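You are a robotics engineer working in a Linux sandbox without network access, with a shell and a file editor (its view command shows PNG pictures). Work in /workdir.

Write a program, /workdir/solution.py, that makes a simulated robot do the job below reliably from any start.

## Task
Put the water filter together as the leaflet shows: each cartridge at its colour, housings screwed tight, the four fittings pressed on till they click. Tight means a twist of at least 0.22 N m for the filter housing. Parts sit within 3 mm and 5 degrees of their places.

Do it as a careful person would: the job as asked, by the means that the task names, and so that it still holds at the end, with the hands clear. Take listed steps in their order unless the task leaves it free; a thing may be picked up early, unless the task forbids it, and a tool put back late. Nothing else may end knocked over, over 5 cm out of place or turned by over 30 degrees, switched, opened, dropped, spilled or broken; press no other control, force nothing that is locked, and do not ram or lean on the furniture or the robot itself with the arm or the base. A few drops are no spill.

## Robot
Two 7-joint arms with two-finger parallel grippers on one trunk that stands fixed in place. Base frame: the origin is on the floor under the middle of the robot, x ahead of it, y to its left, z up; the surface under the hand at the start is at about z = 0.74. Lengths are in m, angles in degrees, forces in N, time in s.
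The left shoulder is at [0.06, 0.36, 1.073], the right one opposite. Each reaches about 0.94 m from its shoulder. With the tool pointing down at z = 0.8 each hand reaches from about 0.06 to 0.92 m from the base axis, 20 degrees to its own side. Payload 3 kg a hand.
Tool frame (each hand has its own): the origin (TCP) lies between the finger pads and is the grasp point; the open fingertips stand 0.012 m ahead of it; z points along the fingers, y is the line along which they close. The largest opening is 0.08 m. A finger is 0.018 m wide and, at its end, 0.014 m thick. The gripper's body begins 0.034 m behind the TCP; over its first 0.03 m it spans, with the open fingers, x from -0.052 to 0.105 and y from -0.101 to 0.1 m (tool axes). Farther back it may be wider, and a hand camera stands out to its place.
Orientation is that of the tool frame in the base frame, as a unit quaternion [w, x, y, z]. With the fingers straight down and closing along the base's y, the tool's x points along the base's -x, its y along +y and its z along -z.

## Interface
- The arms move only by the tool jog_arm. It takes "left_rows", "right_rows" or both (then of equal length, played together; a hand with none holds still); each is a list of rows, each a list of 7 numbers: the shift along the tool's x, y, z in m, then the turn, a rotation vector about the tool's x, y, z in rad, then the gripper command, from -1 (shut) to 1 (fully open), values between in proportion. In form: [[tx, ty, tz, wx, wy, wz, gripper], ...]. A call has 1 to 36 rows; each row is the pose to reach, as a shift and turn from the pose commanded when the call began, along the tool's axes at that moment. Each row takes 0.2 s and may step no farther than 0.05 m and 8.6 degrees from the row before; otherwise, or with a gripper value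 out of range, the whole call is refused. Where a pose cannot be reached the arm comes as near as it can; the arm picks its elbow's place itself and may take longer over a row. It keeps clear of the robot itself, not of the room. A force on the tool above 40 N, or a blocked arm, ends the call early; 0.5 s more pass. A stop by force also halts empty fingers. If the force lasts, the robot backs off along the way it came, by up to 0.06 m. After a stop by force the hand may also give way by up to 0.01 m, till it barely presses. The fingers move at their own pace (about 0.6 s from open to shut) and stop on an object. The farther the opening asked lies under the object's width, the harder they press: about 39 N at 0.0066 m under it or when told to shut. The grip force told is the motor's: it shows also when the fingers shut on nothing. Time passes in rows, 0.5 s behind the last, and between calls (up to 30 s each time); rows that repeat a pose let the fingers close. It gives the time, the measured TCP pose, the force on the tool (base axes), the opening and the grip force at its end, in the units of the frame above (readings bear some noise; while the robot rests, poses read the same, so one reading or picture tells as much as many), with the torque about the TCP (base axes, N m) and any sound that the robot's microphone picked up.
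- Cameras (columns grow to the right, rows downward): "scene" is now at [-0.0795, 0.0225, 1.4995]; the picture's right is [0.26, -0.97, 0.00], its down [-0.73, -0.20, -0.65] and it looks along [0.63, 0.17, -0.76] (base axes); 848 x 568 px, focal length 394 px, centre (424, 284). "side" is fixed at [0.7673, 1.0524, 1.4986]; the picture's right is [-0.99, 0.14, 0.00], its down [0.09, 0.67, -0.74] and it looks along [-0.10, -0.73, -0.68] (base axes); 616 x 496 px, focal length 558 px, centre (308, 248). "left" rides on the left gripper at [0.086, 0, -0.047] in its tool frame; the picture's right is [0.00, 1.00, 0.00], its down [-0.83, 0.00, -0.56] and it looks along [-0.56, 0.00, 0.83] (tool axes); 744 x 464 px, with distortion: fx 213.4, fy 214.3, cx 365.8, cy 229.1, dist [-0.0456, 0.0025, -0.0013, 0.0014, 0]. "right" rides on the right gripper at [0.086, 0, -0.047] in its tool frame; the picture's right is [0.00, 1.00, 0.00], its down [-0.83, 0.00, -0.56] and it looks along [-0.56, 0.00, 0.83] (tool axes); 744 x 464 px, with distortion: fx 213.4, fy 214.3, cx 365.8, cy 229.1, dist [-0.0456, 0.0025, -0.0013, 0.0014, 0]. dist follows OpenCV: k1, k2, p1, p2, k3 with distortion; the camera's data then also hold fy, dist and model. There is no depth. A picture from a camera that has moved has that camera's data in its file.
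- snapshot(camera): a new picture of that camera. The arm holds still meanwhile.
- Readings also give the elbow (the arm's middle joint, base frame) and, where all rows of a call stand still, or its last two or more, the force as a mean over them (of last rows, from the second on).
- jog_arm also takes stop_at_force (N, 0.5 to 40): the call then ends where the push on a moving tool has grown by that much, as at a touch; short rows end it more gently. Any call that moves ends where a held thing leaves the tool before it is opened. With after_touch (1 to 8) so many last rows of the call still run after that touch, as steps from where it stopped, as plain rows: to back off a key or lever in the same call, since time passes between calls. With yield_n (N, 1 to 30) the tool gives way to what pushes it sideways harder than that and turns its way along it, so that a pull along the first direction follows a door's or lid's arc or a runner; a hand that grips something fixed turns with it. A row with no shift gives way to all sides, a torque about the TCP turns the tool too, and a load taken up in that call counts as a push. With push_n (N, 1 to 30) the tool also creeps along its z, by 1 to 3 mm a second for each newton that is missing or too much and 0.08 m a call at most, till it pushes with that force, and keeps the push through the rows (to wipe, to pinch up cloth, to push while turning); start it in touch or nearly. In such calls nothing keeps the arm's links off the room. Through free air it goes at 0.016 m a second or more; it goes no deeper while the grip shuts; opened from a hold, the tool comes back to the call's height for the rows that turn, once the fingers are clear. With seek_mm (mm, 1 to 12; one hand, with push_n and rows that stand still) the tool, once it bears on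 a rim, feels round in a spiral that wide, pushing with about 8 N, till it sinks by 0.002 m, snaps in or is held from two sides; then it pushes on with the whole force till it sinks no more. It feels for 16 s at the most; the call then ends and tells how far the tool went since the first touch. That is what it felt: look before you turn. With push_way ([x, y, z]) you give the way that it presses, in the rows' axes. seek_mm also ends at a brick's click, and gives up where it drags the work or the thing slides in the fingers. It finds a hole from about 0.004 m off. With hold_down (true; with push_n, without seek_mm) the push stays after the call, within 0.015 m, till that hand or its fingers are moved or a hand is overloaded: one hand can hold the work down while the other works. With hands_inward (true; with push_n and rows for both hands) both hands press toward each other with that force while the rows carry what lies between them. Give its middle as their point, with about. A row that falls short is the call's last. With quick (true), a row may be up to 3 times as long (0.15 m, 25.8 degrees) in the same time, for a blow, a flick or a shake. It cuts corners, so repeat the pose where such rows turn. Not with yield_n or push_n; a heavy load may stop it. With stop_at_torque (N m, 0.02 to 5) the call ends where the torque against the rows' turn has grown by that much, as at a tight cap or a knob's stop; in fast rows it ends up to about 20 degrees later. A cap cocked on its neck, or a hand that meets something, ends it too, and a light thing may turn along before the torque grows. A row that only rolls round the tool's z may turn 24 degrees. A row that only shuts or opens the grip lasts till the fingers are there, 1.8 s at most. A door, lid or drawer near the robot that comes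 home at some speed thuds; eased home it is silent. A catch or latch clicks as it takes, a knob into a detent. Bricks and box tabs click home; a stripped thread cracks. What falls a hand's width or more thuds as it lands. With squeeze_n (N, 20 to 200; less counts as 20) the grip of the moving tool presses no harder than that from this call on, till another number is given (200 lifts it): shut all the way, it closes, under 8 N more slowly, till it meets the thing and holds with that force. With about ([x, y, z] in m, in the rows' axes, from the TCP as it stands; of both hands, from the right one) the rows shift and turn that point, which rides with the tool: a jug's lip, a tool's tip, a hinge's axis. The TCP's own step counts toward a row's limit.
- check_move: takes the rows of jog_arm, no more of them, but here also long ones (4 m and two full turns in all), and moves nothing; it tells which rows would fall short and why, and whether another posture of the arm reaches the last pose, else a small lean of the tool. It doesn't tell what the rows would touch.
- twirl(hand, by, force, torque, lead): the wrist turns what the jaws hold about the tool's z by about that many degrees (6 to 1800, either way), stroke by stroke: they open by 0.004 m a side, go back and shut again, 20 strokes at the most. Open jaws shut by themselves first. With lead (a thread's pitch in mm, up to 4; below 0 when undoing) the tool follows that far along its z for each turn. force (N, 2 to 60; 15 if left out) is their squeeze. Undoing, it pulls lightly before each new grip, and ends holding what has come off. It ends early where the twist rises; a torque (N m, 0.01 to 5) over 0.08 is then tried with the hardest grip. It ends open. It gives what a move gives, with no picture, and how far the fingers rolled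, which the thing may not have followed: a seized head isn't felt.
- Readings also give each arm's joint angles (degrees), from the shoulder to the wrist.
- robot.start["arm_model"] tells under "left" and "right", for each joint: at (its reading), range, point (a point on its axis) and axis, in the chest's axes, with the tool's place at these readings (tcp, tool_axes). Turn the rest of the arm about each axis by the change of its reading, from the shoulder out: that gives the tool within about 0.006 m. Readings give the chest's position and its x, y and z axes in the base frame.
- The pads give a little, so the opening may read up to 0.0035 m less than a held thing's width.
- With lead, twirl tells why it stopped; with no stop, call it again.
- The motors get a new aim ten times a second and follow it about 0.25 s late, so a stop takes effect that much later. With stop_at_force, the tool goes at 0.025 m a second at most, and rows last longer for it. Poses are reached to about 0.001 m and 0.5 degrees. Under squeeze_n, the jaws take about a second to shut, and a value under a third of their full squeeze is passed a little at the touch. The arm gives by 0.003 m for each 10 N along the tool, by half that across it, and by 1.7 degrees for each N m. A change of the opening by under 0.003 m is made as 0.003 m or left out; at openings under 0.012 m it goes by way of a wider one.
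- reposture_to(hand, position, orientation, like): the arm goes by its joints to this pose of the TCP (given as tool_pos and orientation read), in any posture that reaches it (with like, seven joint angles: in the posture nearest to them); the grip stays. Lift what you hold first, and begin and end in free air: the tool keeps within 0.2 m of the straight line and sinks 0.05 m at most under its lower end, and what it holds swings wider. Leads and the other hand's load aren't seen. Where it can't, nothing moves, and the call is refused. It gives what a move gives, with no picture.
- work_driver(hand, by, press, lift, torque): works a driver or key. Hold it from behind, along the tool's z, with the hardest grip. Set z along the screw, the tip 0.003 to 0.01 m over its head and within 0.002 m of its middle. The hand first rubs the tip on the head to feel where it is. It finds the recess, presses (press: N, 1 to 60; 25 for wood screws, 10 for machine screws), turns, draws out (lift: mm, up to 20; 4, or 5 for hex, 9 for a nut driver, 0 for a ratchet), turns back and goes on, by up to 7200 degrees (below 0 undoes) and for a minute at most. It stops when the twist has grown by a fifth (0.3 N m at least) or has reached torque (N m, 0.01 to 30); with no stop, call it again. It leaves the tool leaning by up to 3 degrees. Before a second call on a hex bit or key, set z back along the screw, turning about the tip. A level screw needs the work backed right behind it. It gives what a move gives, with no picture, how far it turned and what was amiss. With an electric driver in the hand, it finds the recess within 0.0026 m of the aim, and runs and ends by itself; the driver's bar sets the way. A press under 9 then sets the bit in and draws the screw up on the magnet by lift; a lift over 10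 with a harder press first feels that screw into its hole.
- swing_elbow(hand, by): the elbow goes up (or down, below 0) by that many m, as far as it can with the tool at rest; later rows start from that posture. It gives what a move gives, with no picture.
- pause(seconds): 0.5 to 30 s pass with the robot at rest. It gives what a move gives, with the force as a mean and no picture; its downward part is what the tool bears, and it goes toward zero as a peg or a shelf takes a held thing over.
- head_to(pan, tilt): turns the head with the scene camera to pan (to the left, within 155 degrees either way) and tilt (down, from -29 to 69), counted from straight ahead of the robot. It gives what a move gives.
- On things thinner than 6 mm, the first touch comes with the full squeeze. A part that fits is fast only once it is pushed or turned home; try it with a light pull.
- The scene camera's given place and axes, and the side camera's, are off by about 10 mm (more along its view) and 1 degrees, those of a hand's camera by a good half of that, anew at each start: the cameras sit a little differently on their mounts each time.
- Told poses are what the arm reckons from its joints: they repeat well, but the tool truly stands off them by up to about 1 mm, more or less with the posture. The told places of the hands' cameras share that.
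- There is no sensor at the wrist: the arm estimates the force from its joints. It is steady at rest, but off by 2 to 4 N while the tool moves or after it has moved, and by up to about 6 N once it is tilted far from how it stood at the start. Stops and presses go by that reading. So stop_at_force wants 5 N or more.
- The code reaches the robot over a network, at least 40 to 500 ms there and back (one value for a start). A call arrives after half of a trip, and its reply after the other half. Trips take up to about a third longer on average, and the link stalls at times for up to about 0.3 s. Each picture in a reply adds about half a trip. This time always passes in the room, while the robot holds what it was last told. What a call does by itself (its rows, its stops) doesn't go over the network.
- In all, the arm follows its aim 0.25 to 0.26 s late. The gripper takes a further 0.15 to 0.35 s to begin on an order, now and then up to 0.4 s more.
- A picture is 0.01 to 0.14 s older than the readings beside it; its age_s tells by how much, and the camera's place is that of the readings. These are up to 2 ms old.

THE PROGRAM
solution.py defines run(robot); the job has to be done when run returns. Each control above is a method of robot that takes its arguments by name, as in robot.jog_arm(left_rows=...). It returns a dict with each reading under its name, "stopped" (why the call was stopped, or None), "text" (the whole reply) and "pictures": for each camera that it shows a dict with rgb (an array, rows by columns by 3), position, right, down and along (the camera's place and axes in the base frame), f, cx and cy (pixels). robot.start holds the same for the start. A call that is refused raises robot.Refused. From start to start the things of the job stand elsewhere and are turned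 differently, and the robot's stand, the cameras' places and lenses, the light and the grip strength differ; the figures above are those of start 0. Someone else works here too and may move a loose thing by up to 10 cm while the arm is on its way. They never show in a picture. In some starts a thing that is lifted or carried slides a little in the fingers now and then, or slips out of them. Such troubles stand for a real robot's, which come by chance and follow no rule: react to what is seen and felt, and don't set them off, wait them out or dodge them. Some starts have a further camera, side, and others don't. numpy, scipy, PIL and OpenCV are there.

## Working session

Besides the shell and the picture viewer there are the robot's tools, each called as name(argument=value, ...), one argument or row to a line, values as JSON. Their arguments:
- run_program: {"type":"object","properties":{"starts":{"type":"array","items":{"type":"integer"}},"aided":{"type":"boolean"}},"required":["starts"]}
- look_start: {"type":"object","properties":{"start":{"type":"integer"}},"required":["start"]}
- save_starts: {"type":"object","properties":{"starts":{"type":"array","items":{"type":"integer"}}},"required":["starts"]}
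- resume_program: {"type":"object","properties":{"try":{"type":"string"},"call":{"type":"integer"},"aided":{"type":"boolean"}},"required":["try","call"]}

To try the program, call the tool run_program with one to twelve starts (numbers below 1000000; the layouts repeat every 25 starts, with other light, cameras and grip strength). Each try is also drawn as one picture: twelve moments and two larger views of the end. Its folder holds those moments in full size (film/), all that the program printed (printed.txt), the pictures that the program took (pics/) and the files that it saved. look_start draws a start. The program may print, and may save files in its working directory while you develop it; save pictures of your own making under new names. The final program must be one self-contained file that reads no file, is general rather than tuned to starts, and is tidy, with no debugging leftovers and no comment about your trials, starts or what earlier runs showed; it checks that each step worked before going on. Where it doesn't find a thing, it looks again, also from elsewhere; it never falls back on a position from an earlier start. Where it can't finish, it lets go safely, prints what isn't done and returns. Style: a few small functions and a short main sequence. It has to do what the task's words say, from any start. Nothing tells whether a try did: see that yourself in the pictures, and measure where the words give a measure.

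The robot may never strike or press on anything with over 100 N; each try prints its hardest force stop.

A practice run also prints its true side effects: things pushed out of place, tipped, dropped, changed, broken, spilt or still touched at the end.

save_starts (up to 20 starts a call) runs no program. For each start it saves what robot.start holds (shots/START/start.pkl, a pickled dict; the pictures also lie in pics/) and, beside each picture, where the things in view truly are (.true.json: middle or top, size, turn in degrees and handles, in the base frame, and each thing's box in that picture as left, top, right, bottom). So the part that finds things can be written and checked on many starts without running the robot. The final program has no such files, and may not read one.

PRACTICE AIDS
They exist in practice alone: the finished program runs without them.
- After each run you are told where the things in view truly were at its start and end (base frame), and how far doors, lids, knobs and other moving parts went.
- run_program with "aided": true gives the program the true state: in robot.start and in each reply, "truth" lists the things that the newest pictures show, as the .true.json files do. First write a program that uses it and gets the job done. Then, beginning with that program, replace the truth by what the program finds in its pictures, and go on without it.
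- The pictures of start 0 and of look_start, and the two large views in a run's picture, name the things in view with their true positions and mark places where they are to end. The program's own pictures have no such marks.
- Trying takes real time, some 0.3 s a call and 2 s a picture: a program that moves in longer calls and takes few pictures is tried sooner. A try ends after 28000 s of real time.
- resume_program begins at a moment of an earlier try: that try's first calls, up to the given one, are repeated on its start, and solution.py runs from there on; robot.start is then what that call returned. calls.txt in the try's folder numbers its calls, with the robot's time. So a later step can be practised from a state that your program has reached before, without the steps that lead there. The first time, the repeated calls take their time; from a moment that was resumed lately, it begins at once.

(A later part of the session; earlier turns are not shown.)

```bash
cd /workdir; cat src/a_arm.py src/b_vision.py
```

```text
"""Assembles the water filter with the left arm and its hand camera.

A pose is [x, y, z, azimuth, pitch]: the camera faces along the azimuth and the
fingers lean that way by the pitch, so the jaws always close level.
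"""
import contextlib
import copy
import itertools
from dataclasses import dataclass

import cv2
import numpy as np
from scipy.linalg import block_diag
from scipy.ndimage import gaussian_filter1d
from scipy.spatial.transform import Rotation

UP = np.array([0.0, 0.0, 1.0])
EASY_POINT, EASY_JOINTS = [0.45, 0.45, 1.12], [0, 0, 0, 120, 0, 60, 0]


class Trouble(Exception):
    """A step did not work."""


class NoRoom(Trouble):
    """No grip fits where a part is."""


class NotFound(Trouble):
    """A part was not seen from any side."""


# ---------------------------------------------------------------- the arm

def unit(vector):
    return vector / (np.linalg.norm(vector, axis=-1, keepdims=True) + 1e-12)


def turned(vector):
    return Rotation.from_rotvec(vector).as_matrix()


def heading(degrees):
    angle = np.radians(degrees)
    return np.stack([np.cos(angle), np.sin(angle), 0 * angle], -1)


def bearing(vector):
    return np.degrees(np.arctan2(vector[..., 1], vector[..., 0]))


def wrapped(degrees, middle=0):
    return (degrees - middle + 180) % 360 - 180 + middle


def tool_axes(pose):
    ahead, side, pitch = heading(pose[..., 3]), heading(pose[..., 3] + 90), np.radians(pose[..., 4:])
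    along = ahead * np.sin(pitch) - UP * np.cos(pitch)
    return np.stack([np.cross(side, along), side, along], -1)


def pose_of(position, axes):
    azimuth = bearing(axes[..., 1]) - 90
    pitch = np.degrees(np.arctan2((axes[..., 2] * heading(azimuth)).sum(-1), -axes[..., 2, 2]))
    return np.concatenate([position, np.stack([azimuth, pitch], -1)], -1)


def lifted(pose, height):
    return pose + np.array([0, 0, height, 0, 0])


class Arm:
    """One arm. Rows count from the commanded pose, so that is tracked as `aim`."""

    def __init__(self, robot, side):
        self.robot, self.side, self.clicked = robot, side, False
        self.shoulder = np.array([0.06, 0.36 if side == "left" else -0.36, 1.073])
        self.read(robot.start)
        self.aim, self.aim_axes, self.jaws = self.position, self.axes, 1.0

    def read(self, reply):
        w, x, y, z = reply[self.side + "_orientation"]
        self.axes = Rotation.from_quat([x, y, z, w]).as_matrix()
        self.position = np.array(reply[self.side + "_tool_pos"])
        self.width, self.joints = reply[self.side + "_gripper_width"], reply[self.side + "_joint angles"]
        text, self.stopped = reply.get("text", ""), reply.get("stopped") or ""
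        self.short, self.cramped = "out of reach" in text, "at its end" in text
        for line in text.splitlines():
            if line.startswith("heard") and ("snap" in line or "pop" in line):
                self.clicked = line.rfind("snap") > line.rfind("pop")

    def unwound(self, pose):
        """The same pose, with the azimuth counted in the wrist's range."""
        middle = bearing(pose[:3] - self.shoulder) - 45
        return np.array([*pose[:3], wrapped(pose[3], middle), pose[4]])

    @property
    def pose(self):
        return self.unwound(pose_of(self.aim, self.aim_axes))

    def row(self, pose):
        turn = Rotation.from_matrix(self.aim_axes.T @ tool_axes(pose)).as_rotvec()
        return [*map(float, (pose[:3] - self.aim) @ self.aim_axes), *map(float, turn), self.jaws]

    def play(self, poses, **options):
        """One call. The aim then follows the reading, by half where they nearly agree."""
        rows = {self.side + "_rows": [self.row(pose) for pose in poses]}
        try:
            self.read(self.robot.jog_arm(**rows, **options))
        except self.robot.Refused as refusal:
            raise Trouble(refusal) from None
        goal, axes = poses[-1][:3], tool_axes(poses[-1])
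        miss, tilt = self.position - goal, Rotation.from_matrix(self.axes @ axes.T).as_rotvec()
        self.short &= bool(np.linalg.norm(miss) > 0.004 or np.linalg.norm(tilt) > 0.05)
        share = 1.0 if self.short or self.stopped or np.linalg.norm(miss) > 0.0012 else 0.5
        if self.stopped and "stop_at_force" in options and np.linalg.norm(miss[:2]) < 0.004:
            miss, tilt = miss * UP, 0 * tilt  # a descent that ends at a touch stays aimed along its line
        self.aim, self.aim_axes = goal + share * miss, turned(share * tilt) @ axes

    def move(self, *goals, speed=0.18, spin=38, **options):
        """Goes through poses in straight lines; False if it was stopped or fell short."""
        way = np.array([self.pose, *map(self.unwound, goals)])
        steps = np.abs(np.diff(way, axis=0))
        times = np.cumsum([0, *np.maximum(np.linalg.norm(steps[:, :3], axis=1) / speed, steps[:, 3:].sum(1) / spin)])
        ticks = np.linspace(0, times[-1], int(times[-1] / 0.2) + 2)[1:]
        poses = [*np.transpose([np.interp(ticks, times, column) for column in way.T]), way[-1]]
        while poses:
            count = 20 if len(poses) > 22 else 22
            self.play(poses[:count], **options)
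            if self.stopped or self.short:
                return False
            poses = poses[count:]
        return True

    def go(self, *goals, roughly=False, **options):
        if not self.move(*goals, **options) and (self.stopped or not roughly):
            raise Trouble(self.stopped or "it is out of reach")

    def untwist(self):
        """Brings joints that have wound up back to an easy posture, high over the table."""
        self.go(np.r_[self.aim[:2], 1.08, self.pose[3:]], roughly=True)
        self.go(np.r_[EASY_POINT, self.pose[3:]], roughly=True)
        with contextlib.suppress(self.robot.Refused):
            self.read(self.robot.reposture_to(hand=self.side, position=EASY_POINT, orientation=[0, 0, 1, 0], like=EASY_JOINTS))
            self.aim, self.aim_axes = self.position, self.axes

    def grip(self, width, **options):
        self.jaws = float(np.clip(width / 0.04 - 1, -1, 1))
        self.play([self.pose], **options)
        return self.width


def box_points(*spans):
    """Points on the faces of a box, at most 12 mm apart."""
    points = np.array(list(itertools.product(*[np.linspace(a, b, int(abs(b - a) / 0.012) + 2) for a, b in spans])))
    return points[((points == points.min(0)) | (points == points.max(0))).any(1)]


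def finger_points(width):
    half = np.vstack([box_points((-0.009, 0.009), (width / 2, width / 2 + 0.014), (-0.01, 0.012)),
                      box_points((-0.01, 0.01), (width / 2 + 0.015, width / 2 + 0.026), (-0.034, -0.02))])
    return np.vstack([half, half * [1, -1, 1]])


BODY = np.vstack([box_points((-0.021, 0.021), (-0.101, 0.101), (-0.07, -0.034)),
                  box_points((-0.03, 0.03), (-0.101, 0.101), (-0.11, -0.10)),
                  box_points((-0.052, -0.025), (-0.017, 0.017), (-0.08, -0.043)),
                  box_points((0.072, 0.107), (-0.015, 0.015), (-0.08, -0.04)),
                  box_points((0.02, 0.08), (-0.015, 0.015), (-0.07, -0.06))])


# ---------------------------------------------------------------- seeing

# Hues as log(R/G), log(G/B) after white balance, and the share of that which a washed-out paint still has.
HUES = {"yellow": (0.15, 1.13, 1), "green": (-0.8, 0.57, 0.85), "orange": (0.68, 1.1, 0.85), "red": (1.4, 0.08, 0.8),
        "rubber": (1.05, 0.3, 1), "blue": (-0.68, -0.68, 0.7)}
PAINTS = list(HUES) + ["black", "white", "dark", "steel", "thin steel"]
STEEL = PAINTS.index("steel")


def paint_maps(rgb):
    """How likely each pixel is to have each paint."""
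    def hues(image):
        return -np.diff(np.log(image + 0.04), axis=-1)

    sample = rgb[::4, ::4].reshape(-1, 3)
    sample = sample[np.linalg.norm(hues(sample / 255) - 0.05, axis=-1) < 0.2]
    white = np.median(sample[sample[:, 1] >= np.percentile(sample[:, 1], 75)], 0)
    hue, light = hues(rgb / white), (rgb / white).max(-1)
    maps = {"steel": np.exp(-(hue ** 2).sum(-1) / 0.2)}
    for name, (*centre, palest) in HUES.items():
        centre = np.float32(centre)
        deeper = np.maximum(hue @ centre / (centre @ centre), palest)
        maps[name] = np.exp(-((hue / deeper[..., None] - centre) ** 2).sum(-1) / 0.2)
    maps["black"] = np.clip((0.5 - light) / 0.25, 0, 1) * maps["steel"]
    maps["thin steel"] = cv2.morphologyEx(maps["steel"], cv2.MORPH_TOPHAT, np.ones((21, 21)))
    maps["dark"] = np.clip(1.5 - 2 * light / (cv2.dilate(light, np.ones((15, 15))) + 0.01), 0, 1)
    maps["white"] = np.clip((light - 0.25) / 0.35, 0, 1) * maps["steel"] ** 2
    return np.stack([maps[name] for name in PAINTS]).astype(np.float32)


def streak_map(rgb):
    """The way that the brightness changes at each pixel, as a complex number of twice its angle."""
    down, right = np.gradient(np.log(rgb + 10), axis=(0, 1))
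    slope = right + 1j * down
    return (slope ** 2).sum(-1) / ((np.abs(slope) ** 2).sum(-1) + 0.006)


class View:
    """A picture of the hand camera. `mount` is how far the camera stands off its told place."""

    def __init__(self, picture, arm, mount):
        self.rgb, self.mount = picture["rgb"].astype(np.float32), mount
        self.told = np.array(picture["position"])
        self.told_axes = Rotation.from_matrix(np.c_[picture["right"], picture["down"], picture["along"]]).as_matrix()
        self.focal, self.centre = np.array([picture["f"], picture["fy"]]), np.array([picture["cx"], picture["cy"]])
        self.lens = picture["dist"]
        smooth = cv2.GaussianBlur(self.rgb, (0, 0), 0.7)
        self.paints, self.streaks = paint_maps(smooth), streak_map(smooth)
        self.free = np.pad(np.ones(np.array(smooth.shape[:2]) - 4, np.float32), 2)
        self.fingers = np.split(arm.position + finger_points(arm.width) @ arm.axes.T, 2)
        self.free = self.without([arm.position + BODY[BODY[:, 0] < 0.025] @ arm.axes.T]).free

    def without(self, clouds):
        """The same picture, less what these clouds of points cover."""
        view = copy.copy(self)
        view.free = self.free.copy()
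        for points in clouds:
            if ((points - self.eye) @ self.told_axes[:, 2]).min() > 0:
                cv2.fillConvexPoly(view.free, cv2.convexHull(self.pixels(points).astype(np.int32)), 0)
        return view

    @property
    def eye(self):
        return self.told + self.told_axes @ self.mount[:3]

    def pixels(self, points):
        seen = (points - self.eye) @ (self.told_axes @ turned(self.mount[3:]))
        x, y = np.moveaxis(seen[..., :2] / np.maximum(seen[..., 2:], 1e-3), -1, 0)
        k1, k2, p1, p2, k3 = self.lens
        r2 = np.minimum(x * x + y * y, 5)
        gain = 1 + r2 * (k1 + r2 * (k2 + r2 * k3))
        return np.stack([x * gain + 2 * p1 * x * y + p2 * (r2 + 2 * x * x),
                         y * gain + 2 * p2 * x * y + p1 * (r2 + 2 * y * y)], -1) * self.focal + self.centre

    def index(self, pixels):
        return tuple(np.clip(np.rint(pixels[..., k]), 0, self.free.shape[1 - k] - 1).astype(int) for k in (1, 0))

    def shows(self, paint, points, blot=1):
        """How likely it is that these points have a paint, anywhere in a blot of so many pixels."""
        pixels = self.index(self.pixels(points))
        return cv2.dilate(self.paints[PAINTS.index(paint)], np.ones((blot, blot)))[pixels] * self.free[pixels]

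    def normals(self, edges):
        """The middle of each edge in the picture, and the way to its inside."""
        ends = self.pixels(edges)
        return ends.mean(-2), unit(ends[..., 1, :] - ends[..., 0, :])[..., ::-1] * [1, -1]

    def contrast(self, edges, paints, depth):
        """For each edge, how much more its inside has its paint than its outside; and whether it is in view."""
        middle, inward = self.normals(edges)
        reach = np.maximum(depth * self.focal[0] / np.linalg.norm(edges[..., 0, :] - self.eye, axis=-1), 1.5)
        inside, outside = (self.index(middle + sign * inward * reach[..., None]) for sign in (1, -1))
        contrast = self.paints[(paints, *inside)] - self.paints[(paints, *outside)]
        if (paints == STEEL).any():  # it mirrors its surroundings, so its streaks tell more than its colour
            contrast = 0.4 * contrast + 0.6 * (self.streaks[self.index(middle)] * (inward @ [1, -1j]) ** 2).real
        seen = self.free[inside] * self.free[outside]
        return seen * contrast, seen

    def trace(self, edges, paints, window):
        """Finds each edge within so many pixels, to a fraction of a pixel."""
        middle, inward = self.normals(edges)
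        steps = np.arange(-window - 2, window + 2.1, 0.5)
        line = (middle[:, None] + inward[:, None] * steps[:, None]).astype(np.float32)
        colours = cv2.remap(self.rgb, line[..., 0], line[..., 1], cv2.INTER_CUBIC)
        slope = gaussian_filter1d(np.linalg.norm(colours[:, 5:-3] - colours[:, 3:-5], axis=-1), 1, axis=1)
        paint, free = self.paints[(paints[:, None], *self.index(line))], self.free[self.index(line)]
        gain = (paint[:, 8:] - paint[:, :-8] + 0.3 * (paints[:, None] == STEEL)) * free[:, 8:] * free[:, :-8]
        each = np.arange(len(line))
        best = np.clip((slope * (gain > 0.2)).argmax(1), 1, slope.shape[1] - 2)
        before, peak, after = (slope[each, best + k] for k in (-1, 0, 1))
        shift = steps[best + 4] + 0.25 * (before - after) / np.minimum(before - 2 * peak + after, -1e-6)
        found = (gain[each, best] > 0.2) & (peak > 4) & (peak >= before) & (peak >= after)
        return middle + inward * shift[:, None], inward * found[:, None]


class Shape:
    """Cylinders (paint, one end, other end, radius) and flat marks (paint, line anticlockwise round it)."""

    def __init__(self, cylinders, marks=()):
        self.cylinders = cylinders
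        paints, starts, ends, radii = zip(*cylinders)
        self.paints = np.array([PAINTS.index(paint) if paint else -1 for paint in paints])
        self.starts, self.radii, spans = np.array(starts, float), np.array(radii), np.subtract(ends, starts)
        self.ways, self.lengths = unit(spans), np.linalg.norm(spans, axis=1)
        rims, cores = [], []
        for start, span, way, radius in zip(self.starts, spans, self.ways, radii):
            across, count = unit(np.cross(way, [0.3, 1, 0.1])), int(np.clip(radius / 0.0005, 8, 40))
            spokes = turned(np.arange(count)[:, None] * way * 2 * np.pi / count) @ across
            rims += [np.c_[end + radius * spokes, np.cross(way, spokes)] for end in (start, start + span)]
            count = int(np.clip(span @ way / 0.003, 1, 20))
            cores += [[*(start + span * (k + 0.5) / count), *way, radius] for k in range(count)]
        self.rims, self.cores = np.vstack(rims), np.array(cores)
        self.marks = [(edge, PAINTS.index(paint)) for paint, line in marks for edge in zip(line, line[1:])]

    def paint_at(self, eye, points):
        """The paint that the ray from the eye through each point meets first."""
        rays, offsets = (points - eye)[:, None], eye - self.starts
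        climb, level = (rays * self.ways).sum(-1) + 1e-12, (offsets * self.ways).sum(-1)
        rays, offsets = rays - climb[..., None] * self.ways, offsets - level[:, None] * self.ways
        a, b = (rays ** 2).sum(-1) + 1e-12, (rays * offsets).sum(-1)
        root = np.sqrt(np.maximum(b * b - a * ((offsets ** 2).sum(-1) - self.radii ** 2), 0))
        caps = np.array([-level / climb, (self.lengths - level) / climb])
        enter, leave = np.maximum((-b - root) / a, caps.min(0)), np.minimum((root - b) / a, caps.max(0))
        enter[enter >= leave] = np.inf
        return np.where(np.isfinite(enter).any(1), self.paints[enter.argmin(1)], -1)

    def outline(self, eye):
        """Seen from a point of its own frame: short edges that run anticlockwise round a paint, and that paint."""
        core, way, radius = self.cores[:, :3], self.cores[:, 3:6], self.cores[:, 6:]
        side = np.cross(core - eye, way)
        sine = np.minimum(radius / (np.linalg.norm(side, axis=1, keepdims=True) + 1e-9), 1)
        near, wide = core + radius * sine * np.cross(unit(side), way), radius * unit(side) * np.sqrt(1 - sine ** 2)
        points, ways = np.hsplit(np.vstack([self.rims, np.c_[near + wide, way], np.c_[near - wide, way]]), 2)
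        inward = np.cross(ways, unit(points - eye))
        left, right = (self.paint_at(eye, points + sign * 0.0002 * unit(inward)) for sign in (1, -1))
        keep = np.tile((left != right) & (np.linalg.norm(inward, axis=1) > 0.2), 2) & (np.r_[left, right] >= 0)
        edges = points[:, None] + ways[:, None] * [[-0.0005], [0.0005]]
        edges, paints = zip(*zip(np.r_[edges, edges[:, ::-1]][keep], np.r_[left, right][keep]), *self.marks)
        return np.array(edges), np.array(paints)


def place_axes(place):
    """A place is [x, y, z, yaw, tilt x, tilt y]: the thing is turned about its own axis, then tipped."""
    return turned(np.radians(place[..., [4, 5, 3]] * [1, 1, 0])) @ turned(UP * np.radians(place[..., 3:4]))


def placed(points, place):
    """From a thing's frame to the robot's."""
    return place[:3] + points @ place_axes(place).T


def tilt_of(place):
    return np.hypot(*place[4:])


def upright(place):
    return tilt_of(place) < 15


def support(views, shape, places, depth=0.0012, every=1, least_seen=0.6):
    """How well the pictures bear out a thing at each of these places, from 0 to about 0.8."""
    places = np.atleast_2d(places)
    axes, sums = place_axes(places), np.zeros((2, len(places)))
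    for view in views:
        eyes = np.einsum("ni,nij->nj", view.eye - places[:, :3], axes)
        sides = np.rint(unit(eyes) * 4) @ [1, 10, 100]
        for side in np.unique(sides):
            same = np.flatnonzero(sides == side)
            edges, paints = shape.outline(eyes[same].mean(0))
            for some in np.array_split(same, len(same) // 2000 + 1):
                moved = places[some, None, None, :3] + edges[::every] @ axes[some, None].swapaxes(-1, -2)
                sums[:, some] += np.mean(view.contrast(moved, paints[::every], depth), -1)
    return sums[0] / np.maximum(sums[1], least_seen)


def refine(views, shape, place, freedom, windows=(5, 3, 2, 1.5), mount_spread=np.zeros(6)):
    """Fits a place to the edges in the pictures; with mount_spread, the camera's mount as well.

    `freedom` is how far off each number of the place may be, or rows of changes that are as likely.
    """
    mount = views[0].mount
    values = np.r_[place, mount]
    steps = block_diag(np.diag(freedom) if np.ndim(freedom) == 1 else freedom, np.diag(mount_spread))
    steps = steps[steps.any(1)]
    offset = np.r_[np.zeros(6), mount] @ np.linalg.pinv(steps)

    def misses(values):
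        mount[:] = values[6:]
        return np.concatenate([((view.pixels(placed(own, values[:6])).mean(1) - found) * inward).sum(1)
                               for view, own, (found, inward) in traced])

    for window in windows:
        traced = []
        for view in views:
            own, paints = shape.outline((view.eye - values[:3]) @ place_axes(values))
            traced.append((view, own, view.trace(placed(own, values[:6]), paints, window)))
        miss, change = misses(values), np.zeros(len(steps))
        slopes = np.array([(misses(values + 0.01 * step) - miss) / 0.01 for step in steps])
        for scale in np.linspace(window, max(0.4, window / 4), 6):
            weighted = slopes / (1 + ((miss + change @ slopes) / scale) ** 2)
            change = -np.linalg.solve(weighted @ slopes.T + np.eye(len(steps)), weighted @ miss + offset)
        values, offset = values + change @ steps, offset + change
        mount[:] = values[6:]
    return values[:6]


def polish(views, shape, place, freedom):
    """Fits a place by random trials that close in on the best: the edges of steel are too faint to trace."""
    chance, middle = np.random.default_rng(0), shape.rims[:, :3].mean(0)
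    mean, spread = np.r_[placed(middle, place), place[3:]], np.diag(np.square(freedom))
    for depth in np.linspace(0.0025, 0.001, 10):
        trials = chance.multivariate_normal(mean, spread, 250)
        places = trials - np.pad(place_axes(trials) @ middle, ((0, 0), (0, 3)))
        best = np.argsort(-support(views, shape, places, depth))[:25]
        offsets = trials[best] - mean
        mean, spread = trials[best].mean(0), 0.6 * offsets.T @ offsets / len(best) + 0.25 * spread
    return places[best[0]]


def grid(middle, reach, step):
    steps = np.arange(-reach, reach + 1e-6, step)
    return middle[:2] + np.stack(np.meshgrid(steps, steps), -1).reshape(-1, 2)


def search(views, kind, spots, postures):
    """Tries a thing in these postures at these spots; yields the best places."""
    spots, places = np.pad(spots, ((0, 0), (0, 4))), [np.zeros((0, 6))]
    for view in views:
        close, found = spots[np.linalg.norm(spots[:, :2] - view.eye[:2], axis=1) < 0.5], []
        for posture, axes in zip(postures, place_axes(postures)):
            near = close + posture
            for paint, point in kind.marks:
                near = near[view.shows(paint, near[:, :3] + axes @ point, 3) > 0.3]
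            found.append(near[::len(near) * len(postures) // 400000 + 1])
        found = np.vstack(found)
        if len(found):
            places.append(found[np.argsort(-support([view], kind.shape, found, kind.grain, 7))[:600]])
    places = np.unique(np.vstack(places), axis=0)
    scores = support(views, kind.shape, places, kind.grain, 2, 0.8) if len(places) else []
    while len(places) and scores.max() > 0.08:
        best = places[scores.argmax()]
        yield best
        apart = np.linalg.norm(places[:, :2] - best[:2], axis=1) > 0.016
        places, scores = places[apart], scores[apart]
```

```bash
cd /workdir; cat src/b2_parts.py; cat src/d_find.py
```

```text
# ---------------------------------------------------------------- the parts

def stack(*layers, at=(0, 0)):
    return [(paint, [*at, low], [*at, high], radius) for paint, low, high, radius in layers]


def pipe(paint, line, radius):
    return [(paint, start, end, radius) for start, end in zip(line, line[1:])]


def circle(x, y, z, radius, span=180):
    return [x, y, z] + radius * heading(np.linspace(-span, span, 21 if span == 180 else 13))


def rectangle(paint, x, y, z, half_x, half_y):
    corners = [x, y, z] + np.array([[1, 1, 0], [-1, 1, 0], [-1, -1, 0], [1, -1, 0]]) * [half_x, half_y, 0]
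    return [(paint, np.linspace(a, b, int(np.clip(np.linalg.norm(b - a) / 0.004, 5, 14)))[1:-1])
            for a, b in zip(corners, np.roll(corners, -1, 0))]


def grips(pitches, turns, point, width, roll=0, cost=0):
    """Ways to take a part: azimuth from its x axis, pitch, the TCP in its frame, its width there, roll, cost."""
    return [(turn, pitch, *point, width, roll, cost) for turn in turns for pitch in pitches]


def side_grips(slopes, turns, heights, width, shy=0.008, offset=0):
    """Ways to take a lying part, shy of its axis so that the fingertips clear the table or, at need, a board."""
    ways, steep = [], np.array([70, 90, 110])
    for turn, height, (extra, cost) in itertools.product(turns, heights, [(0, 3), (0.004, 6)]):
        point = [offset, 0, height] - (shy + extra) * heading(turn)
        ways += grips([*slopes, *steep], [turn], point, width, cost=cost) + grips(-steep, [turn + 180], point, width, cost=cost)
    return ways


def end_grips(turns, point, width):
    """Ways to take a lying part with the jaws closing along its axis."""
    return [way for turn in turns for roll in (90, -90)
            for way in grips([90], [turn], point - 0.008 * heading(turn), width, roll, 6)]


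@dataclass(eq=False)
class Kind:
    name: str
    shape: Shape
    marks: list  # (paint, point) that a search starts from
    least: float  # support that counts as seen
    rest: float  # height of its frame over the table as it is laid out
    posts: list  # (x, radius, top) of upright cylinders that cover it
    grips: list = None
    side_grips: list = ()
    play: float = 0.014  # how much wider than the part the jaws open to take it
    entry: float = 0.014  # how far above its seat it begins to engage
    keyed: bool = False  # whether its yaw matters
    grain: float = 0.002  # the step of a search
    stemmed: bool = False  # whether it stands in a holder
    lean: float = 0  # how far it then tips towards its x
    slides: tuple = (0.002, 0.0007, 0.006, 8, 0)  # usual shift (ahead, sideways, up), pitch and roll in the jaws

    @property
    def all_grips(self):
        return np.array([*self.grips, *self.side_grips])

    def play_at(self, place):
        return self.play if upright(place) else min(self.play, 0.016)

    def shape_at(self, place):
        hidden = self.stemmed and upright(place)
        return Shape(stack((None, 0, 0.0138, 0.0105)) + self.shape.cylinders[1:]) if hidden else self.shape

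    def standing(self, point, yaws=(0,)):
        return np.array([[*point[:3], yaw, *self.lean * heading(yaw + 90)[:2]] for yaw in yaws])

    def spun(self, place, turn):
        """The place after a turn about its own axis or, if it leans in a holder, about the upright."""
        if self.lean and upright(place):
            return self.standing(place, [place[3] + turn])[0]
        return place + [0, 0, 0, turn, 0, 0]

    def resting(self, levels, tilts, step=6):
        """Its places when tipped by these angles, with its middle over the origin and its lowest point at a level."""
        places = [np.r_[0, 0, 0, way + turn, tilt * heading(way + 90)[:2]] for tilt in tilts
                  for way in (range(0, 360, step) if tilt or self.keyed else [0])
                  for turn in ((90, -90) if tilt and self.keyed else [0])]
        return np.array([place - [*cloud.mean(0)[:2], cloud[:, 2].min() - level, 0, 0, 0]
                         for place, cloud in zip(places, map(self.cloud, places)) for level in levels])

    def cloud(self, place):
        return placed(self.shape.rims[::2, :3], place)


# The base's frame: origin on its top at the middle collar, x to the inlet end, y to the labels.
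COLLARS = {"green": -0.088, "yellow": 0.088, "black": 0.0}
DRAIN, INLET, TAP, OUTLET = (0.158, 0.0237), (0.158, -0.0223), (-0.162, 0.0238), (-0.162, -0.022)
CORNERS = np.array([[x, y, 0] for x in (-0.174, 0.166) for y in (-0.034, 0.034)])
LEANS = range(-50, 56, 5)
SINKS = (0, 0, 0.006, 0, 0)  # of a small fitting in the jaws, pictures tell the height alone
SLOPES, FLANKS = range(35, 51, 5), (60, 90, 120, -60, -90, -120)
BEND = 0.0127 * heading(np.linspace(180, 90, 4))[:, [0, 2, 1]]
ARCH = np.vstack([[0, 0, 0.035], [0.0127, 0, 0.0873] + BEND, [0.0246, 0, 0.0873] + BEND[::-1] * [-1, 1, 1],
                  [0.0373, 0, 0.0805]])

BASE = Kind("base", Shape(
    stack(("red", 0, 0.0127, 0.0101), (None, 0, 0.0128, 0.0049), at=DRAIN)
    + stack(("blue", 0, 0.0127, 0.0101), (None, 0, 0.0128, 0.0049), at=INLET),
    [("orange", circle(*TAP, 0, 0.0107)), ("black", circle(*OUTLET, 0.0128, 0.005)),
     *rectangle("white", -0.004, 0.0004, -0.0015, 0.184, 0.0477),
     *[side for paint, x in COLLARS.items() for side in rectangle(paint, x, 0.0378, 0, 0.0239, 0.0049)]]),
    [(paint, [x, 0.0378, 0]) for paint, x in COLLARS.items()], 0.17, 0.034,
    [(x, 0.05, 0) for x in np.linspace(-0.14, 0.132, 9)], keyed=True, grain=0.003)
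SEAL = Kind("seal", Shape(pipe("rubber", 0.0262 * heading(np.linspace(0, 360, 31)), 0.0023)),
            [("rubber", [0.0262, 0, 0]), ("rubber", [-0.013, 0.0227, 0])], 0.25, 0.0183, [(0, 0.0285, 0.0023)],
            grips([0], [0], (0, 0.0253, 0.0113), 0.0046)
            + [way for lean in (-45, -30, -15, 15, 30, 45) for side in (0.0253, -0.0253)
               for way in grips([lean], [0], 0.008 * heading(90 + lean)[[0, 2, 1]] + [0, side, 0], 0.0046)],
            play=0.0085, entry=0.0148, slides=(0.002, 0.0007, 0.0012, 8, 8))
CARTRIDGES = {paint: Kind(
    paint + " cartridge", Shape(stack(("white", 0.0008, 0.008, 0.019), (paint, 0.008, 0.082, 0.0185),
                                      ("white", 0.082, 0.0892, 0.019), ("black", 0.0007, 0.0893, 0.0042))),
    [(paint, [0, 0, 0.016]), (paint, [0, 0, 0.028])], 0.22, 0, [(0, 0.019, 0.09)],
    grips(range(-20, 21, 5), [0], (0, 0, 0.074), 0.0376) + grips(range(25, 51, 5), [0], (0, 0, 0.08), 0.0376)
    + grips([50], [0], (-0.005, 0, 0.083), 0.0376),
    side_grips([], [0], [0.025, 0.045, 0.065], 0.0376, 0.007), play=0.016, entry=0.016) for paint in COLLARS}
HOUSING = Kind("housing", Shape(stack(("blue", 0.0013, 0.0132, 0.0285), (None, 0.0132, 0.0882, 0.0271),
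                                      ("blue", 0.0882, 0.0906, 0.0274), ("blue", 0.0906, 0.1071, 0.0169))),
               [("blue", [0, y, 0.103]) for y in (-0.008, 0.008)], 0.15, 0, [(0, 0.0285, 0.096), (0, 0.018, 0.108)],
               grips([0], [0], (0, 0, 0.079), 0.0543) + grips(range(10, 51, 5), [0], (0, 0, 0.083), 0.0543),
               side_grips([], [0], [0.03, 0.05, 0.07], 0.0543, 0.004), play=0.02, entry=0.087, grain=0.0025)
STOPPER = Kind("stopper", Shape(stack(("red", 0.0008, 0.014, 0.0047), ("red", 0.014, 0.0264, 0.0086))),
               [("red", [0, 0, 0.02])], 0.3, 0.0085, [(0, 0.0086, 0.027)],
               grips(LEANS, [0], (0, 0, 0.0305), 0.0165),
               side_grips(SLOPES, [0], [0.026], 0.0165) + end_grips([0], 0.0135 * UP, 0.027), stemmed=True, slides=SINKS)
ELBOW = Kind("elbow", Shape(stack(("blue", 0.0005, 0.014, 0.0047), ("blue", 0.014, 0.0332, 0.009),
                                  ("blue", 0.0332, 0.036, 0.0061)) + pipe("blue", [[0, 0, 0.026], [0.0195, 0, 0.026]], 0.0064)),
             [("blue", [0, 0, 0.026]), ("blue", [0.015, 0, 0.026])], 0.17, 0.008, [(0, 0.009, 0.036), (0.013, 0.007, 0.033)],
             grips(LEANS, [90, -90], (0.0055, 0, 0.031), 0.0281) + grips(LEANS, [0, 180], (0.002, 0, 0.031), 0.0175),
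             side_grips(SLOPES, [90, -90], [0.03], 0.0281, offset=0.0055) + end_grips(FLANKS, 0.018 * UP, 0.036),
             keyed=True, stemmed=True, slides=SINKS)
KNOB = Kind("knob", Shape(stack(("orange", 0.0003, 0.0177, 0.0123), ("orange", 0.0177, 0.0188, 0.011))),
            [("orange", [0, 0, 0.012])], 0.3, 0.0085, [(0, 0.0123, 0.019)],
            grips(range(-30, 31, 5), [0], (0, 0, 0.018), 0.024),
            side_grips(SLOPES, [0], [0.017], 0.024, 0.005) + end_grips([0], 0.0095 * UP, 0.019), slides=SINKS)
SPOUT = Kind("spout", Shape(stack(("steel", 0.0015, 0.0143, 0.0044), ("steel", 0.0143, 0.035, 0.0085)) + pipe("steel", ARCH, 0.0049)),
             [("thin steel", point) for point in [0.05 * UP, *ARCH[[1, 4, 7]]]], 0.14, 0.008,
             [(x, 0.0075, 0.108) for x in (0, 0.013, 0.026, 0.039)],
             grips(LEANS, [0, 180], (0.014, 0, 0.098), 0.0101),
             side_grips(SLOPES, [90, -90], [0.05, 0.066], 0.0101) + side_grips([], [90, -90], [0.025], 0.0175)
             + end_grips(FLANKS, np.array([0.0189, 0, 0.1008]), 0.0105),
             play=0.036, keyed=True, stemmed=True, lean=5, slides=(0.0015, 0, 0.003, 4, 1.2))
GLINT = [circle(0, 0, 0.034, 0.0086, 40), circle(0, 0, 0.0364, 0.0066, -40)]  # the bright bevel of the spout's collar
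FITTINGS = {KNOB: -0.0775, STOPPER: -0.0275, ELBOW: 0.0275, SPOUT: 0.0875}  # where they stand along their board
BOARD = Kind("board", Shape([hole for x in (-0.0275, 0.0275) for hole in stack(("dark", 0.0139, 0.014, 0.005), at=(x, 0))]),
             [("dark", [x, 0, 0.014]) for x in (-0.0275, 0.0275)], 0.5, 0.008, [], keyed=True)

# The leaflet's steps: each part with its seat [x, y, z, yaw] in the base's frame.
LEAFLET = [[(SEAL, [x, 0, 0.002, 0]) for x in COLLARS.values()],
           [(CARTRIDGES[paint], [x, 0, 0, 0]) for paint, x in COLLARS.items()],
           [(HOUSING, [x, 0, 0.004, 0]) for x in COLLARS.values()],
           [(STOPPER, [*DRAIN, 0, 0])], [(ELBOW, [*INLET, 0, 90])], [(KNOB, [*TAP, 0, 0])], [(SPOUT, [*OUTLET, 0, 90])]]


# ---------------------------------------------------------------- finding things

MOUNT_SPREAD = np.array([0.008] * 3 + [0.012] * 3)
OVERVIEWS = np.array([[0.58, 0.36, 1.06, 0, 0], [0.5, 0.2, 1.1, -45, 0], [0.6, 0.5, 1.1, -60, 10]])
# Poses in the base's frame.
CALIBRATION = [(-0.05, 0.03, 0.146, 0, -10), (0.05, 0.03, 0.146, -180, -10), (0, -0.02, 0.146, -90, 10)]
LOOKOUTS = [(0, 0.1, 0.2, -90, 0), (-0.28, 0.06, 0.21, -90, 0), (0.26, 0.11, 0.2, -90, -5), (0.26, 0.03, 0.2, -30, 10),
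            (0.2, 0.22, 0.2, -60, -10), (-0.1, 0.2, 0.2, -120, -10), (-0.25, 0.05, 0.24, -160, 0)]


def uncovered(job, view, but=None):
    """A picture without the fingers, the load and the fitted parts, but for those under one seat."""
    clouds = [part.kind.cloud(job.seat(part)) for part in job.parts if part.fitted and part.seat[:2] != but]
    return view.without(view.fingers + clouds + ([job.load.part.kind.cloud(job.load.place(job.arm))] if job.load else []))


def search_base(job, view, middle, reach):
    postures = BASE.standing(UP * (job.table + BASE.rest), range(0, 360, 2))
    places = [refine([view], BASE.shape, guess, [0.005, 0.005, 0, 2, 0, 0], (5, 3, 2))
              for guess in itertools.islice(search([view], BASE, grid(middle, reach, BASE.grain), postures), 4)]
    scores = [support([view], BASE.shape, place, BASE.grain)[0] for place in places]
    return places[np.argmax(scores)] if max(scores, default=0) > BASE.least else None


def find_base(job):
    """Looks for the base from high up."""
    for pose in OVERVIEWS:
        travel(job, pose)
        view = job.look()
        view = view.without(view.fingers)
        place = search_base(job, view, pose, 0.45)
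        if place is not None:
            job.base = place
            return view
    raise Trouble("the base is not in sight")


def calibrate(job):
    """Fits the hand camera's mount and the base's place together, from several sides."""
    for _ in range(3):
        job.mount[:] = 0
        views = [find_base(job)]
        for pose in CALIBRATION:
            travel(job, job.over_base(pose))
            views.append(uncovered(job, job.look()))
            job.base = refine(views, BASE.shape, job.base, [0.02, 0.02, 0.002, 3, 0, 0], (14, 10, 6, 3, 2, 1.5), MOUNT_SPREAD)
        if abs(job.base[2] - BASE.rest - TABLE) < 0.003:
            job.base[2] = TABLE + BASE.rest
        job.base = refine(views, BASE.shape, job.base, [0.02, 0.02, 0, 3, 0, 0], (2, 1.5, 1.5), MOUNT_SPREAD)
        job.bench, job.table = job.base, job.base[2] - BASE.rest
        scores = [support([view], BASE.shape, job.base)[0] for view in views]
        job.clarity = np.median(scores)
        if min(scores) > max(0.45 * job.clarity, 0.14):
            return views
    raise Trouble("the pictures of the base do not agree")


def sight_base(job, view):
    """Follows the base in a new picture; False if it has moved by more than a little or is not in view."""
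    def fit(guess, spread):
        place = refine([view], BASE.shape, guess, spread * np.array([1, 1, 0, 300, 0, 0]), (8, 5, 3, 2, 1.5, 1.5))
        return support([view], BASE.shape, place, least_seen=0.3)[0], place

    known, view, enough = job.base, uncovered(job, view), 0.43 * job.clarity
    score, place = fit(known, 0.001)
    guess = search_base(job, view, known, 0.15) if score < enough else None
    if guess is not None:
        score, place = max((score, place), fit(guess, 0.01), key=lambda pair: pair[0])
    if score >= enough:
        job.base = place
        return np.linalg.norm((place - known)[:4] * [1, 1, 1, 0.003]) < 0.008
    if not job.load:
        view = uncovered(job, find_base(job))
        job.base = refine([view], BASE.shape, job.base, [0.01, 0.01, 0, 3, 0, 0], (6, 3, 2, 1.5))
        return False
    return score > 0.1 or job.load.part.kind in FITTINGS  # it is mostly hidden from close by; a click will tell


def match(job, kind, views, guess, any_posture=False):
    """Fits a part near a guess; gives how well the pictures bear it out, and its place."""
    shape, views = kind.shape_at(guess), [view.without(view.fingers) for view in views]
    freedom = np.array([0.004, 0.004, 0.004, 8 * kind.keyed, 8, 8])
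    level = freedom * [1, 1, 0, 1, 0, 0]
    if kind is SPOUT:  # much else has some streaks like steel, so it has to show more than others
        place = polish(views, shape, guess, freedom * [1, 1, any_posture, 2, 1, 1])
        score = support(views, shape, place)[0] * (not any_posture or possible(job, kind, place)) - 0.19
        return score, place - [0, 0, 0.0015 * any_posture, 0, 0, 0]  # its flanks mirror the table, so it seems higher
    place = refine(views, shape, guess, freedom if any_posture else level, (6, 4, 2, 1.5, 1.5))
    if not any_posture:
        return max(support([view], shape, place)[0] for view in views) * possible(job, kind, place), place
    flat = settled(job, kind, place)
    places = [place] + ([] if flat is None else [refine(views, shape, flat, level, (2, 1.5))])
    scores = np.median([support([view], shape, places) for view in views], 0)
    best = -1 if scores[-1] > scores[0] - 0.075 else 0
    return scores[best] * possible(job, kind, places[best]), places[best]


def settled(job, kind, place):
    """The place at which a part stands or lies flat on a surface, if it nearly does."""
    tilt = 90 * round(tilt_of(place) / 90)
    flat = np.r_[place[:4], tilt * unit(place[4:])]
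    flat[:3] += kind.cloud(place).mean(0) - kind.cloud(flat).mean(0)
    gap = min(kind.cloud(flat)[:, 2].min() - job.table - np.array([0, BOARD.rest, PEDESTAL, BASE.rest]), key=abs)
    if abs(gap) < 0.004 and abs(tilt - tilt_of(place)) < (3 if kind is SEAL else 10):
        return flat - [0, 0, gap, 0, 0, 0]


def possible(job, kind, place):
    """Whether a part at this place stays out of the table and the base."""
    x, y, z = ((kind.cloud(place) - job.base[:3]) @ place_axes(job.base)).T
    return (z > np.where((np.abs(x) < 0.175) & (np.abs(y) < 0.042), -0.005, -0.004 - BASE.rest)).all()


def sight(job, part, views, guesses, any_posture=False):
    """Takes the best of some guesses as the place of a part; False if the pictures bear none out."""
    matches = [match(job, part.kind, views, guess, any_posture) for guess in guesses]
    score, place = max(matches, key=lambda pair: pair[0], default=(0, None))
    if score > part.kind.least:
        part.place, part.lost = place, False
        part.home = part.home if part.touched else place
    return score > part.kind.least


def candidates(job, part, views, middle, reach, postures):
    """The likeliest places of a part round a point, but for those that other things take up."""
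    ports = [BASE.shape.rims[:, :3][BASE.shape.rims[:, 1] * sign > 0] for sign in (1, -1)] + [circle(*TAP, 0, 0.012)]
    clouds = [placed(port, job.base) for port in ports]
    clouds += [other.kind.cloud(other.place) for other in job.loose(part) if part.touched and not other.kind.rest]
    views = [uncovered(job, view, part.seat and part.seat[:2]).without(clouds) for view in views]
    spots = grid(middle, reach, part.kind.grain)
    x, y = ((spots - job.bench[:2]) @ place_axes(job.bench)[:2, :2]).T
    spots = spots[(np.abs(x) < 0.55) & (y > -0.13) & (y < 0.32) & (np.linalg.norm(spots - job.arm.shoulder[:2], axis=1) < 0.95)]
    return [guess for guess in itertools.islice(search(views, part.kind, spots, postures), 10) if possible(job, part.kind, guess)
            and all(np.linalg.norm((guess - other.place)[:2]) > 0.02 for other in job.loose(part))][:4]


def spot(job, part, views, middle, reach, postures, any_posture=False):
    return sight(job, part, views, candidates(job, part, views, middle, reach, postures), any_posture)


def spot_laid_out(job, part, views):
    """Searches for a part as it is laid out. The elbow and the spout stand in line with the knob and the stopper."""
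    kind, row = part.kind, {other.kind: other.place for other in job.loose() if not other.touched}
    if not kind.keyed:
        return spot(job, part, views, job.base, 0.55, kind.standing(UP * (job.table + kind.rest)))
    guide = STOPPER if kind is ELBOW else ELBOW
    if KNOB not in row or guide not in row:
        return False
    yaw = bearing(row[guide] - row[KNOB])
    job.board.place = BOARD.standing([*(row[guide][:3] - FITTINGS[guide] * heading(yaw))[:2], job.table + BOARD.rest], [yaw])[0]
    if kind is ELBOW:
        return spot(job, part, views, job.holder(kind), 0.004, kind.standing(UP * (job.table + kind.rest), [yaw + 90]))
    part.place = part.home = kind.standing(job.holder(kind), [yaw + 90])[0]
    part.lost = False  # it is looked at when its turn comes
    return True


def survey(job, views):
    """Goes from lookout to lookout till all parts are found that the hand has not had yet."""
    wanted = sorted((part for part in job.parts if not part.touched), key=lambda part: part.kind.keyed)
    for part in wanted:
        part.lost = True
    for count, pose in enumerate(LOOKOUTS, 1):
        travel(job, job.over_base(pose))
        views.append(job.look())
        if count >= 3:
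            wanted = [part for part in wanted if not spot_laid_out(job, part, views)]
            if not wanted:
                return
    for part in wanted:
        if not spot_laid_out(job, part, views):
            hunt(job, part)


def views_round(job, point, height, count):
    """Takes pictures of a point from several sides."""
    outward = (point[:3] - job.arm.shoulder) * [1, 1, 0]
    above, front = point[:3] - unit(outward) * max(np.linalg.norm(outward) - 0.68, 0), heading(job.bench[3] + 90)
    above += front * max(0.03, 0.06 - (above - job.bench[:3]) @ front)
    poses = np.array([[*above[:2], job.table + height, azimuth, 0] for azimuth in AZIMUTHS])
    costs = np.minimum(pose_costs(job, poses, None, job.arm.width), 1000)
    for _ in range(count):
        pose = poses[costs.argmin()]
        costs += 30 * np.maximum(1 - np.abs(wrapped(AZIMUTHS - pose[3])) / 80, 0)
        travel(job, pose)
        yield job.look()


def bore_shown(job, end):
    """Looks at one end of the lying knob: above 0 if it has the dark bore, below 0 if it is plain."""
    way = place_axes(end)[:, 2]
    pose = np.r_[(end[:3] - 0.06 * way)[:2], job.table + 0.17, bearing(way), 0]
    if pose_costs(job, pose[None], None, job.arm.width)[0] > 20:
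        return 0
    travel(job, pose)
    return job.look().shows("dark", placed(circle(0, 0, 0, 0.002), end)).max() - 0.3


def inspect(job, part, guess):
    """Settles by close pictures from three sides whether a part is near a guess, and how it lies."""
    kind, middle = part.kind, part.kind.cloud(guess).mean(0)
    views = list(views_round(job, middle, 0.18, 3))
    tilts = {SEAL: (0, 15, 30, 45, 60, 75), SPOUT: (72, 83, 94, 105)}.get(kind, (0, 75, 90, 105))
    postures = kind.resting(job.table + np.arange(0, 0.055, 0.006), tilts, 8)
    if kind.posts[0][2] > 0.04:
        postures = postures[place_axes(postures)[:, :, 2] @ place_axes(guess)[:, 2] > 0.85]
    if not spot(job, part, views, middle, 0.024, postures, any_posture=True):
        return False
    if kind is KNOB and tilt_of(part.place) > 60:
        part.place = max(both_ends(part), key=lambda end: bore_shown(job, end))
    return True


def in_port(job, part, view):
    """Whether a small fitting has fallen into its own port: its colour then shows where its head belongs."""
    def shown(view):
        return np.mean(view.shows(paint, head) - view.shows("dark", head)) > 0.5

    (paint, point), seat = part.kind.marks[0], job.seat(part)
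    head = placed(point + circle(0, 0, 0.003, 0.004), seat)
    views = list(views_round(job, seat, 0.18, 3)) if shown(view) else []
    if sum(map(shown, views)) < 2:
        return False
    places = part.kind.standing(seat + [0, 0, 0.001, 0, 0, 0], range(0, 360, 5))
    part.place, part.lost = places[support(views, part.kind.shape_at(seat), places).argmax()], False
    return True


def hunt(job, part):
    """Looks for a part that may lie anyhow: round where it was last, then from the lookouts."""
    def views():
        if part.place is not None:
            yield from views_round(job, part.place, 0.26, 2)
        for pose in LOOKOUTS:
            travel(job, job.over_base(pose))
            yield job.look()

    tilts = {SEAL: (0, 30, 55), SPOUT: (80, 93, 102)}.get(part.kind, (0, 90))
    part.lost, postures = True, part.kind.resting(job.table + np.array([0, 0.017, 0.036]), tilts, 8)
    for view in views():
        if part.kind is SPOUT and any(follow_spout(job, part, view, at_outlet) for at_outlet in (False, True)):
            return
        if part.kind in (STOPPER, ELBOW, KNOB) and part.seat and in_port(job, part, view):
            return
        matches = [match(job, part.kind, [view], guess) for guess in candidates(job, part, [view], view.eye, 0.36, postures)]
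        for score, guess in sorted(matches, key=lambda pair: -pair[0]):
            if score > part.kind.least and inspect(job, part, guess):
                return
    raise NotFound("it is not in sight")


def follow_spout(job, part, view, at_outlet):
    """The spout mirrors its surroundings: its stem is placed by the holder or port, and the picture tells its yaw."""
    if not at_outlet:
        follow(job, job.board, view)
    turns = np.arange(-180, 180, 5)
    places = SPOUT.standing(job.socket(part) if at_outlet else job.holder(SPOUT), part.place[3] + turns)
    scores = support([view.without(view.fingers)], SPOUT.shape_at(places[0]), places)
    unturned = scores[np.abs(turns) <= 20].max() > max(scores.max() - 0.1, SPOUT.least)
    if scores.max() > SPOUT.least:
        part.place, part.lost = places[np.abs(turns).argmin() if unturned else scores.argmax()], False
    return scores.max() > SPOUT.least


def follow(job, part, view):
    """Finds a part again in a new picture, where it was or near there."""
    known = part.place
    if part.kind is SPOUT and upright(known):
        return follow_spout(job, part, view, known[2] > job.base[2])
    turns = range(-40, 41, 10) if part.kind.keyed else [0]
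    postures = np.array([[0, 0, known[2], known[3] + turn, *known[4:]] for turn in turns])
    seen = sight(job, part, [view], [known]) or (not part.touched and spot(job, part, [view], known, 0.13, postures))
    if not upright(known) and np.linalg.norm((part.place - known)[:3]) < 0.006:
        part.place = known  # it was measured from three sides
    return seen


def slid(place, arm, slides):
    """The place of the load after it has slid (ahead, sideways, up), pitched and rolled between the jaws."""
    ahead, side, pivot = heading(arm.pose[3]), heading(arm.pose[3] + 90), arm.position + PINCH * arm.axes[:, 2]
    turns = slides[:, 3:] @ [side, ahead]
    origins = np.einsum("nij,nj->ni", turned(np.radians(turns)), place[:3] - pivot + slides[:, :3] @ [ahead, side, UP])
    return np.c_[pivot + origins, np.full(len(slides), place[3]), place[4:] + turns[:, :2]]


def slid_places(views, shape, arm, known, spread):
    """Where the load may be after a slide of about this spread, the likeliest first."""
    steps = itertools.product([-1.5, 0, 1.5], [0], np.arange(-15, 4) / 3, np.arange(-12, 13) / 3, np.arange(-4, 5) * 0.75)
    steps = np.unique(np.array(list(steps)) * (spread > 0), axis=0)
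    places = slid(known, arm, steps * spread)
    return places[np.argsort(0.003 * (steps ** 2).sum(1) - support(views, shape, places, 0.002, least_seen=0.4))]


def held_spout(arm, view, known):
    """The place of a spout that hangs by its top, as the glint on its collar tells it."""
    facing = turned(UP * np.radians(bearing((view.eye - known[:3]) @ place_axes(known))))
    shape = Shape(SPOUT.shape.cylinders, [("white", line @ facing.T) for line in GLINT] * 3)
    return slid_places([view], shape, arm, known, np.array(SPOUT.slides))[0]


def held_part(arm, view, known, kind):
    """The place of a painted part in the jaws; it is taken to be unmoved unless the picture clearly shows otherwise."""
    crown = placed(np.vstack([circle(0, 0, 0.107, 0.018), circle(0, 0, 0.095, 0.02)]), known)  # it mirrors the hand
    views = [view.without([crown] if kind is HOUSING else view.fingers if kind.rest else [])]
    guesses = [known, *slid_places(views, kind.shape, arm, known, np.array(kind.slides))[:2]]
    places = [known] + [refine(views, kind.shape, guess, slid(guess, arm, np.diag(kind.slides)) - guess) for guess in guesses]
    scores = support(views, kind.shape, places, least_seen=0.4) + [0.12, 0.03, 0, 0]
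    if scores.max() < kind.least and kind not in FITTINGS:  # the jaws hide most of a fitting
        raise Trouble("it sits askew in the hand")
    return places[scores.argmax()]


def sight_load(job, view):
    """Measures how the load sits in the jaws; False if it has slid."""
    arm, load, kind = job.arm, job.load, job.load.part.kind
    if arm.width < 0.002:
        raise Trouble("the hand is empty")
    known = place = load.place(arm)
    if kind is not SPOUT:
        place = held_part(arm, view, known, kind)
    elif abs(load.axes[1, 1]) > 0.9:  # held by its side, it shows too little
        place = held_spout(arm, view, known)
    if np.linalg.norm((place - known) * [1, 1, 1, 0, 0.0005, 0.0005]) < 0.0025:
        return True
    load.origin, load.axes = (place[:3] - arm.position) @ arm.axes, arm.axes.T @ place_axes(place)
    return False
```

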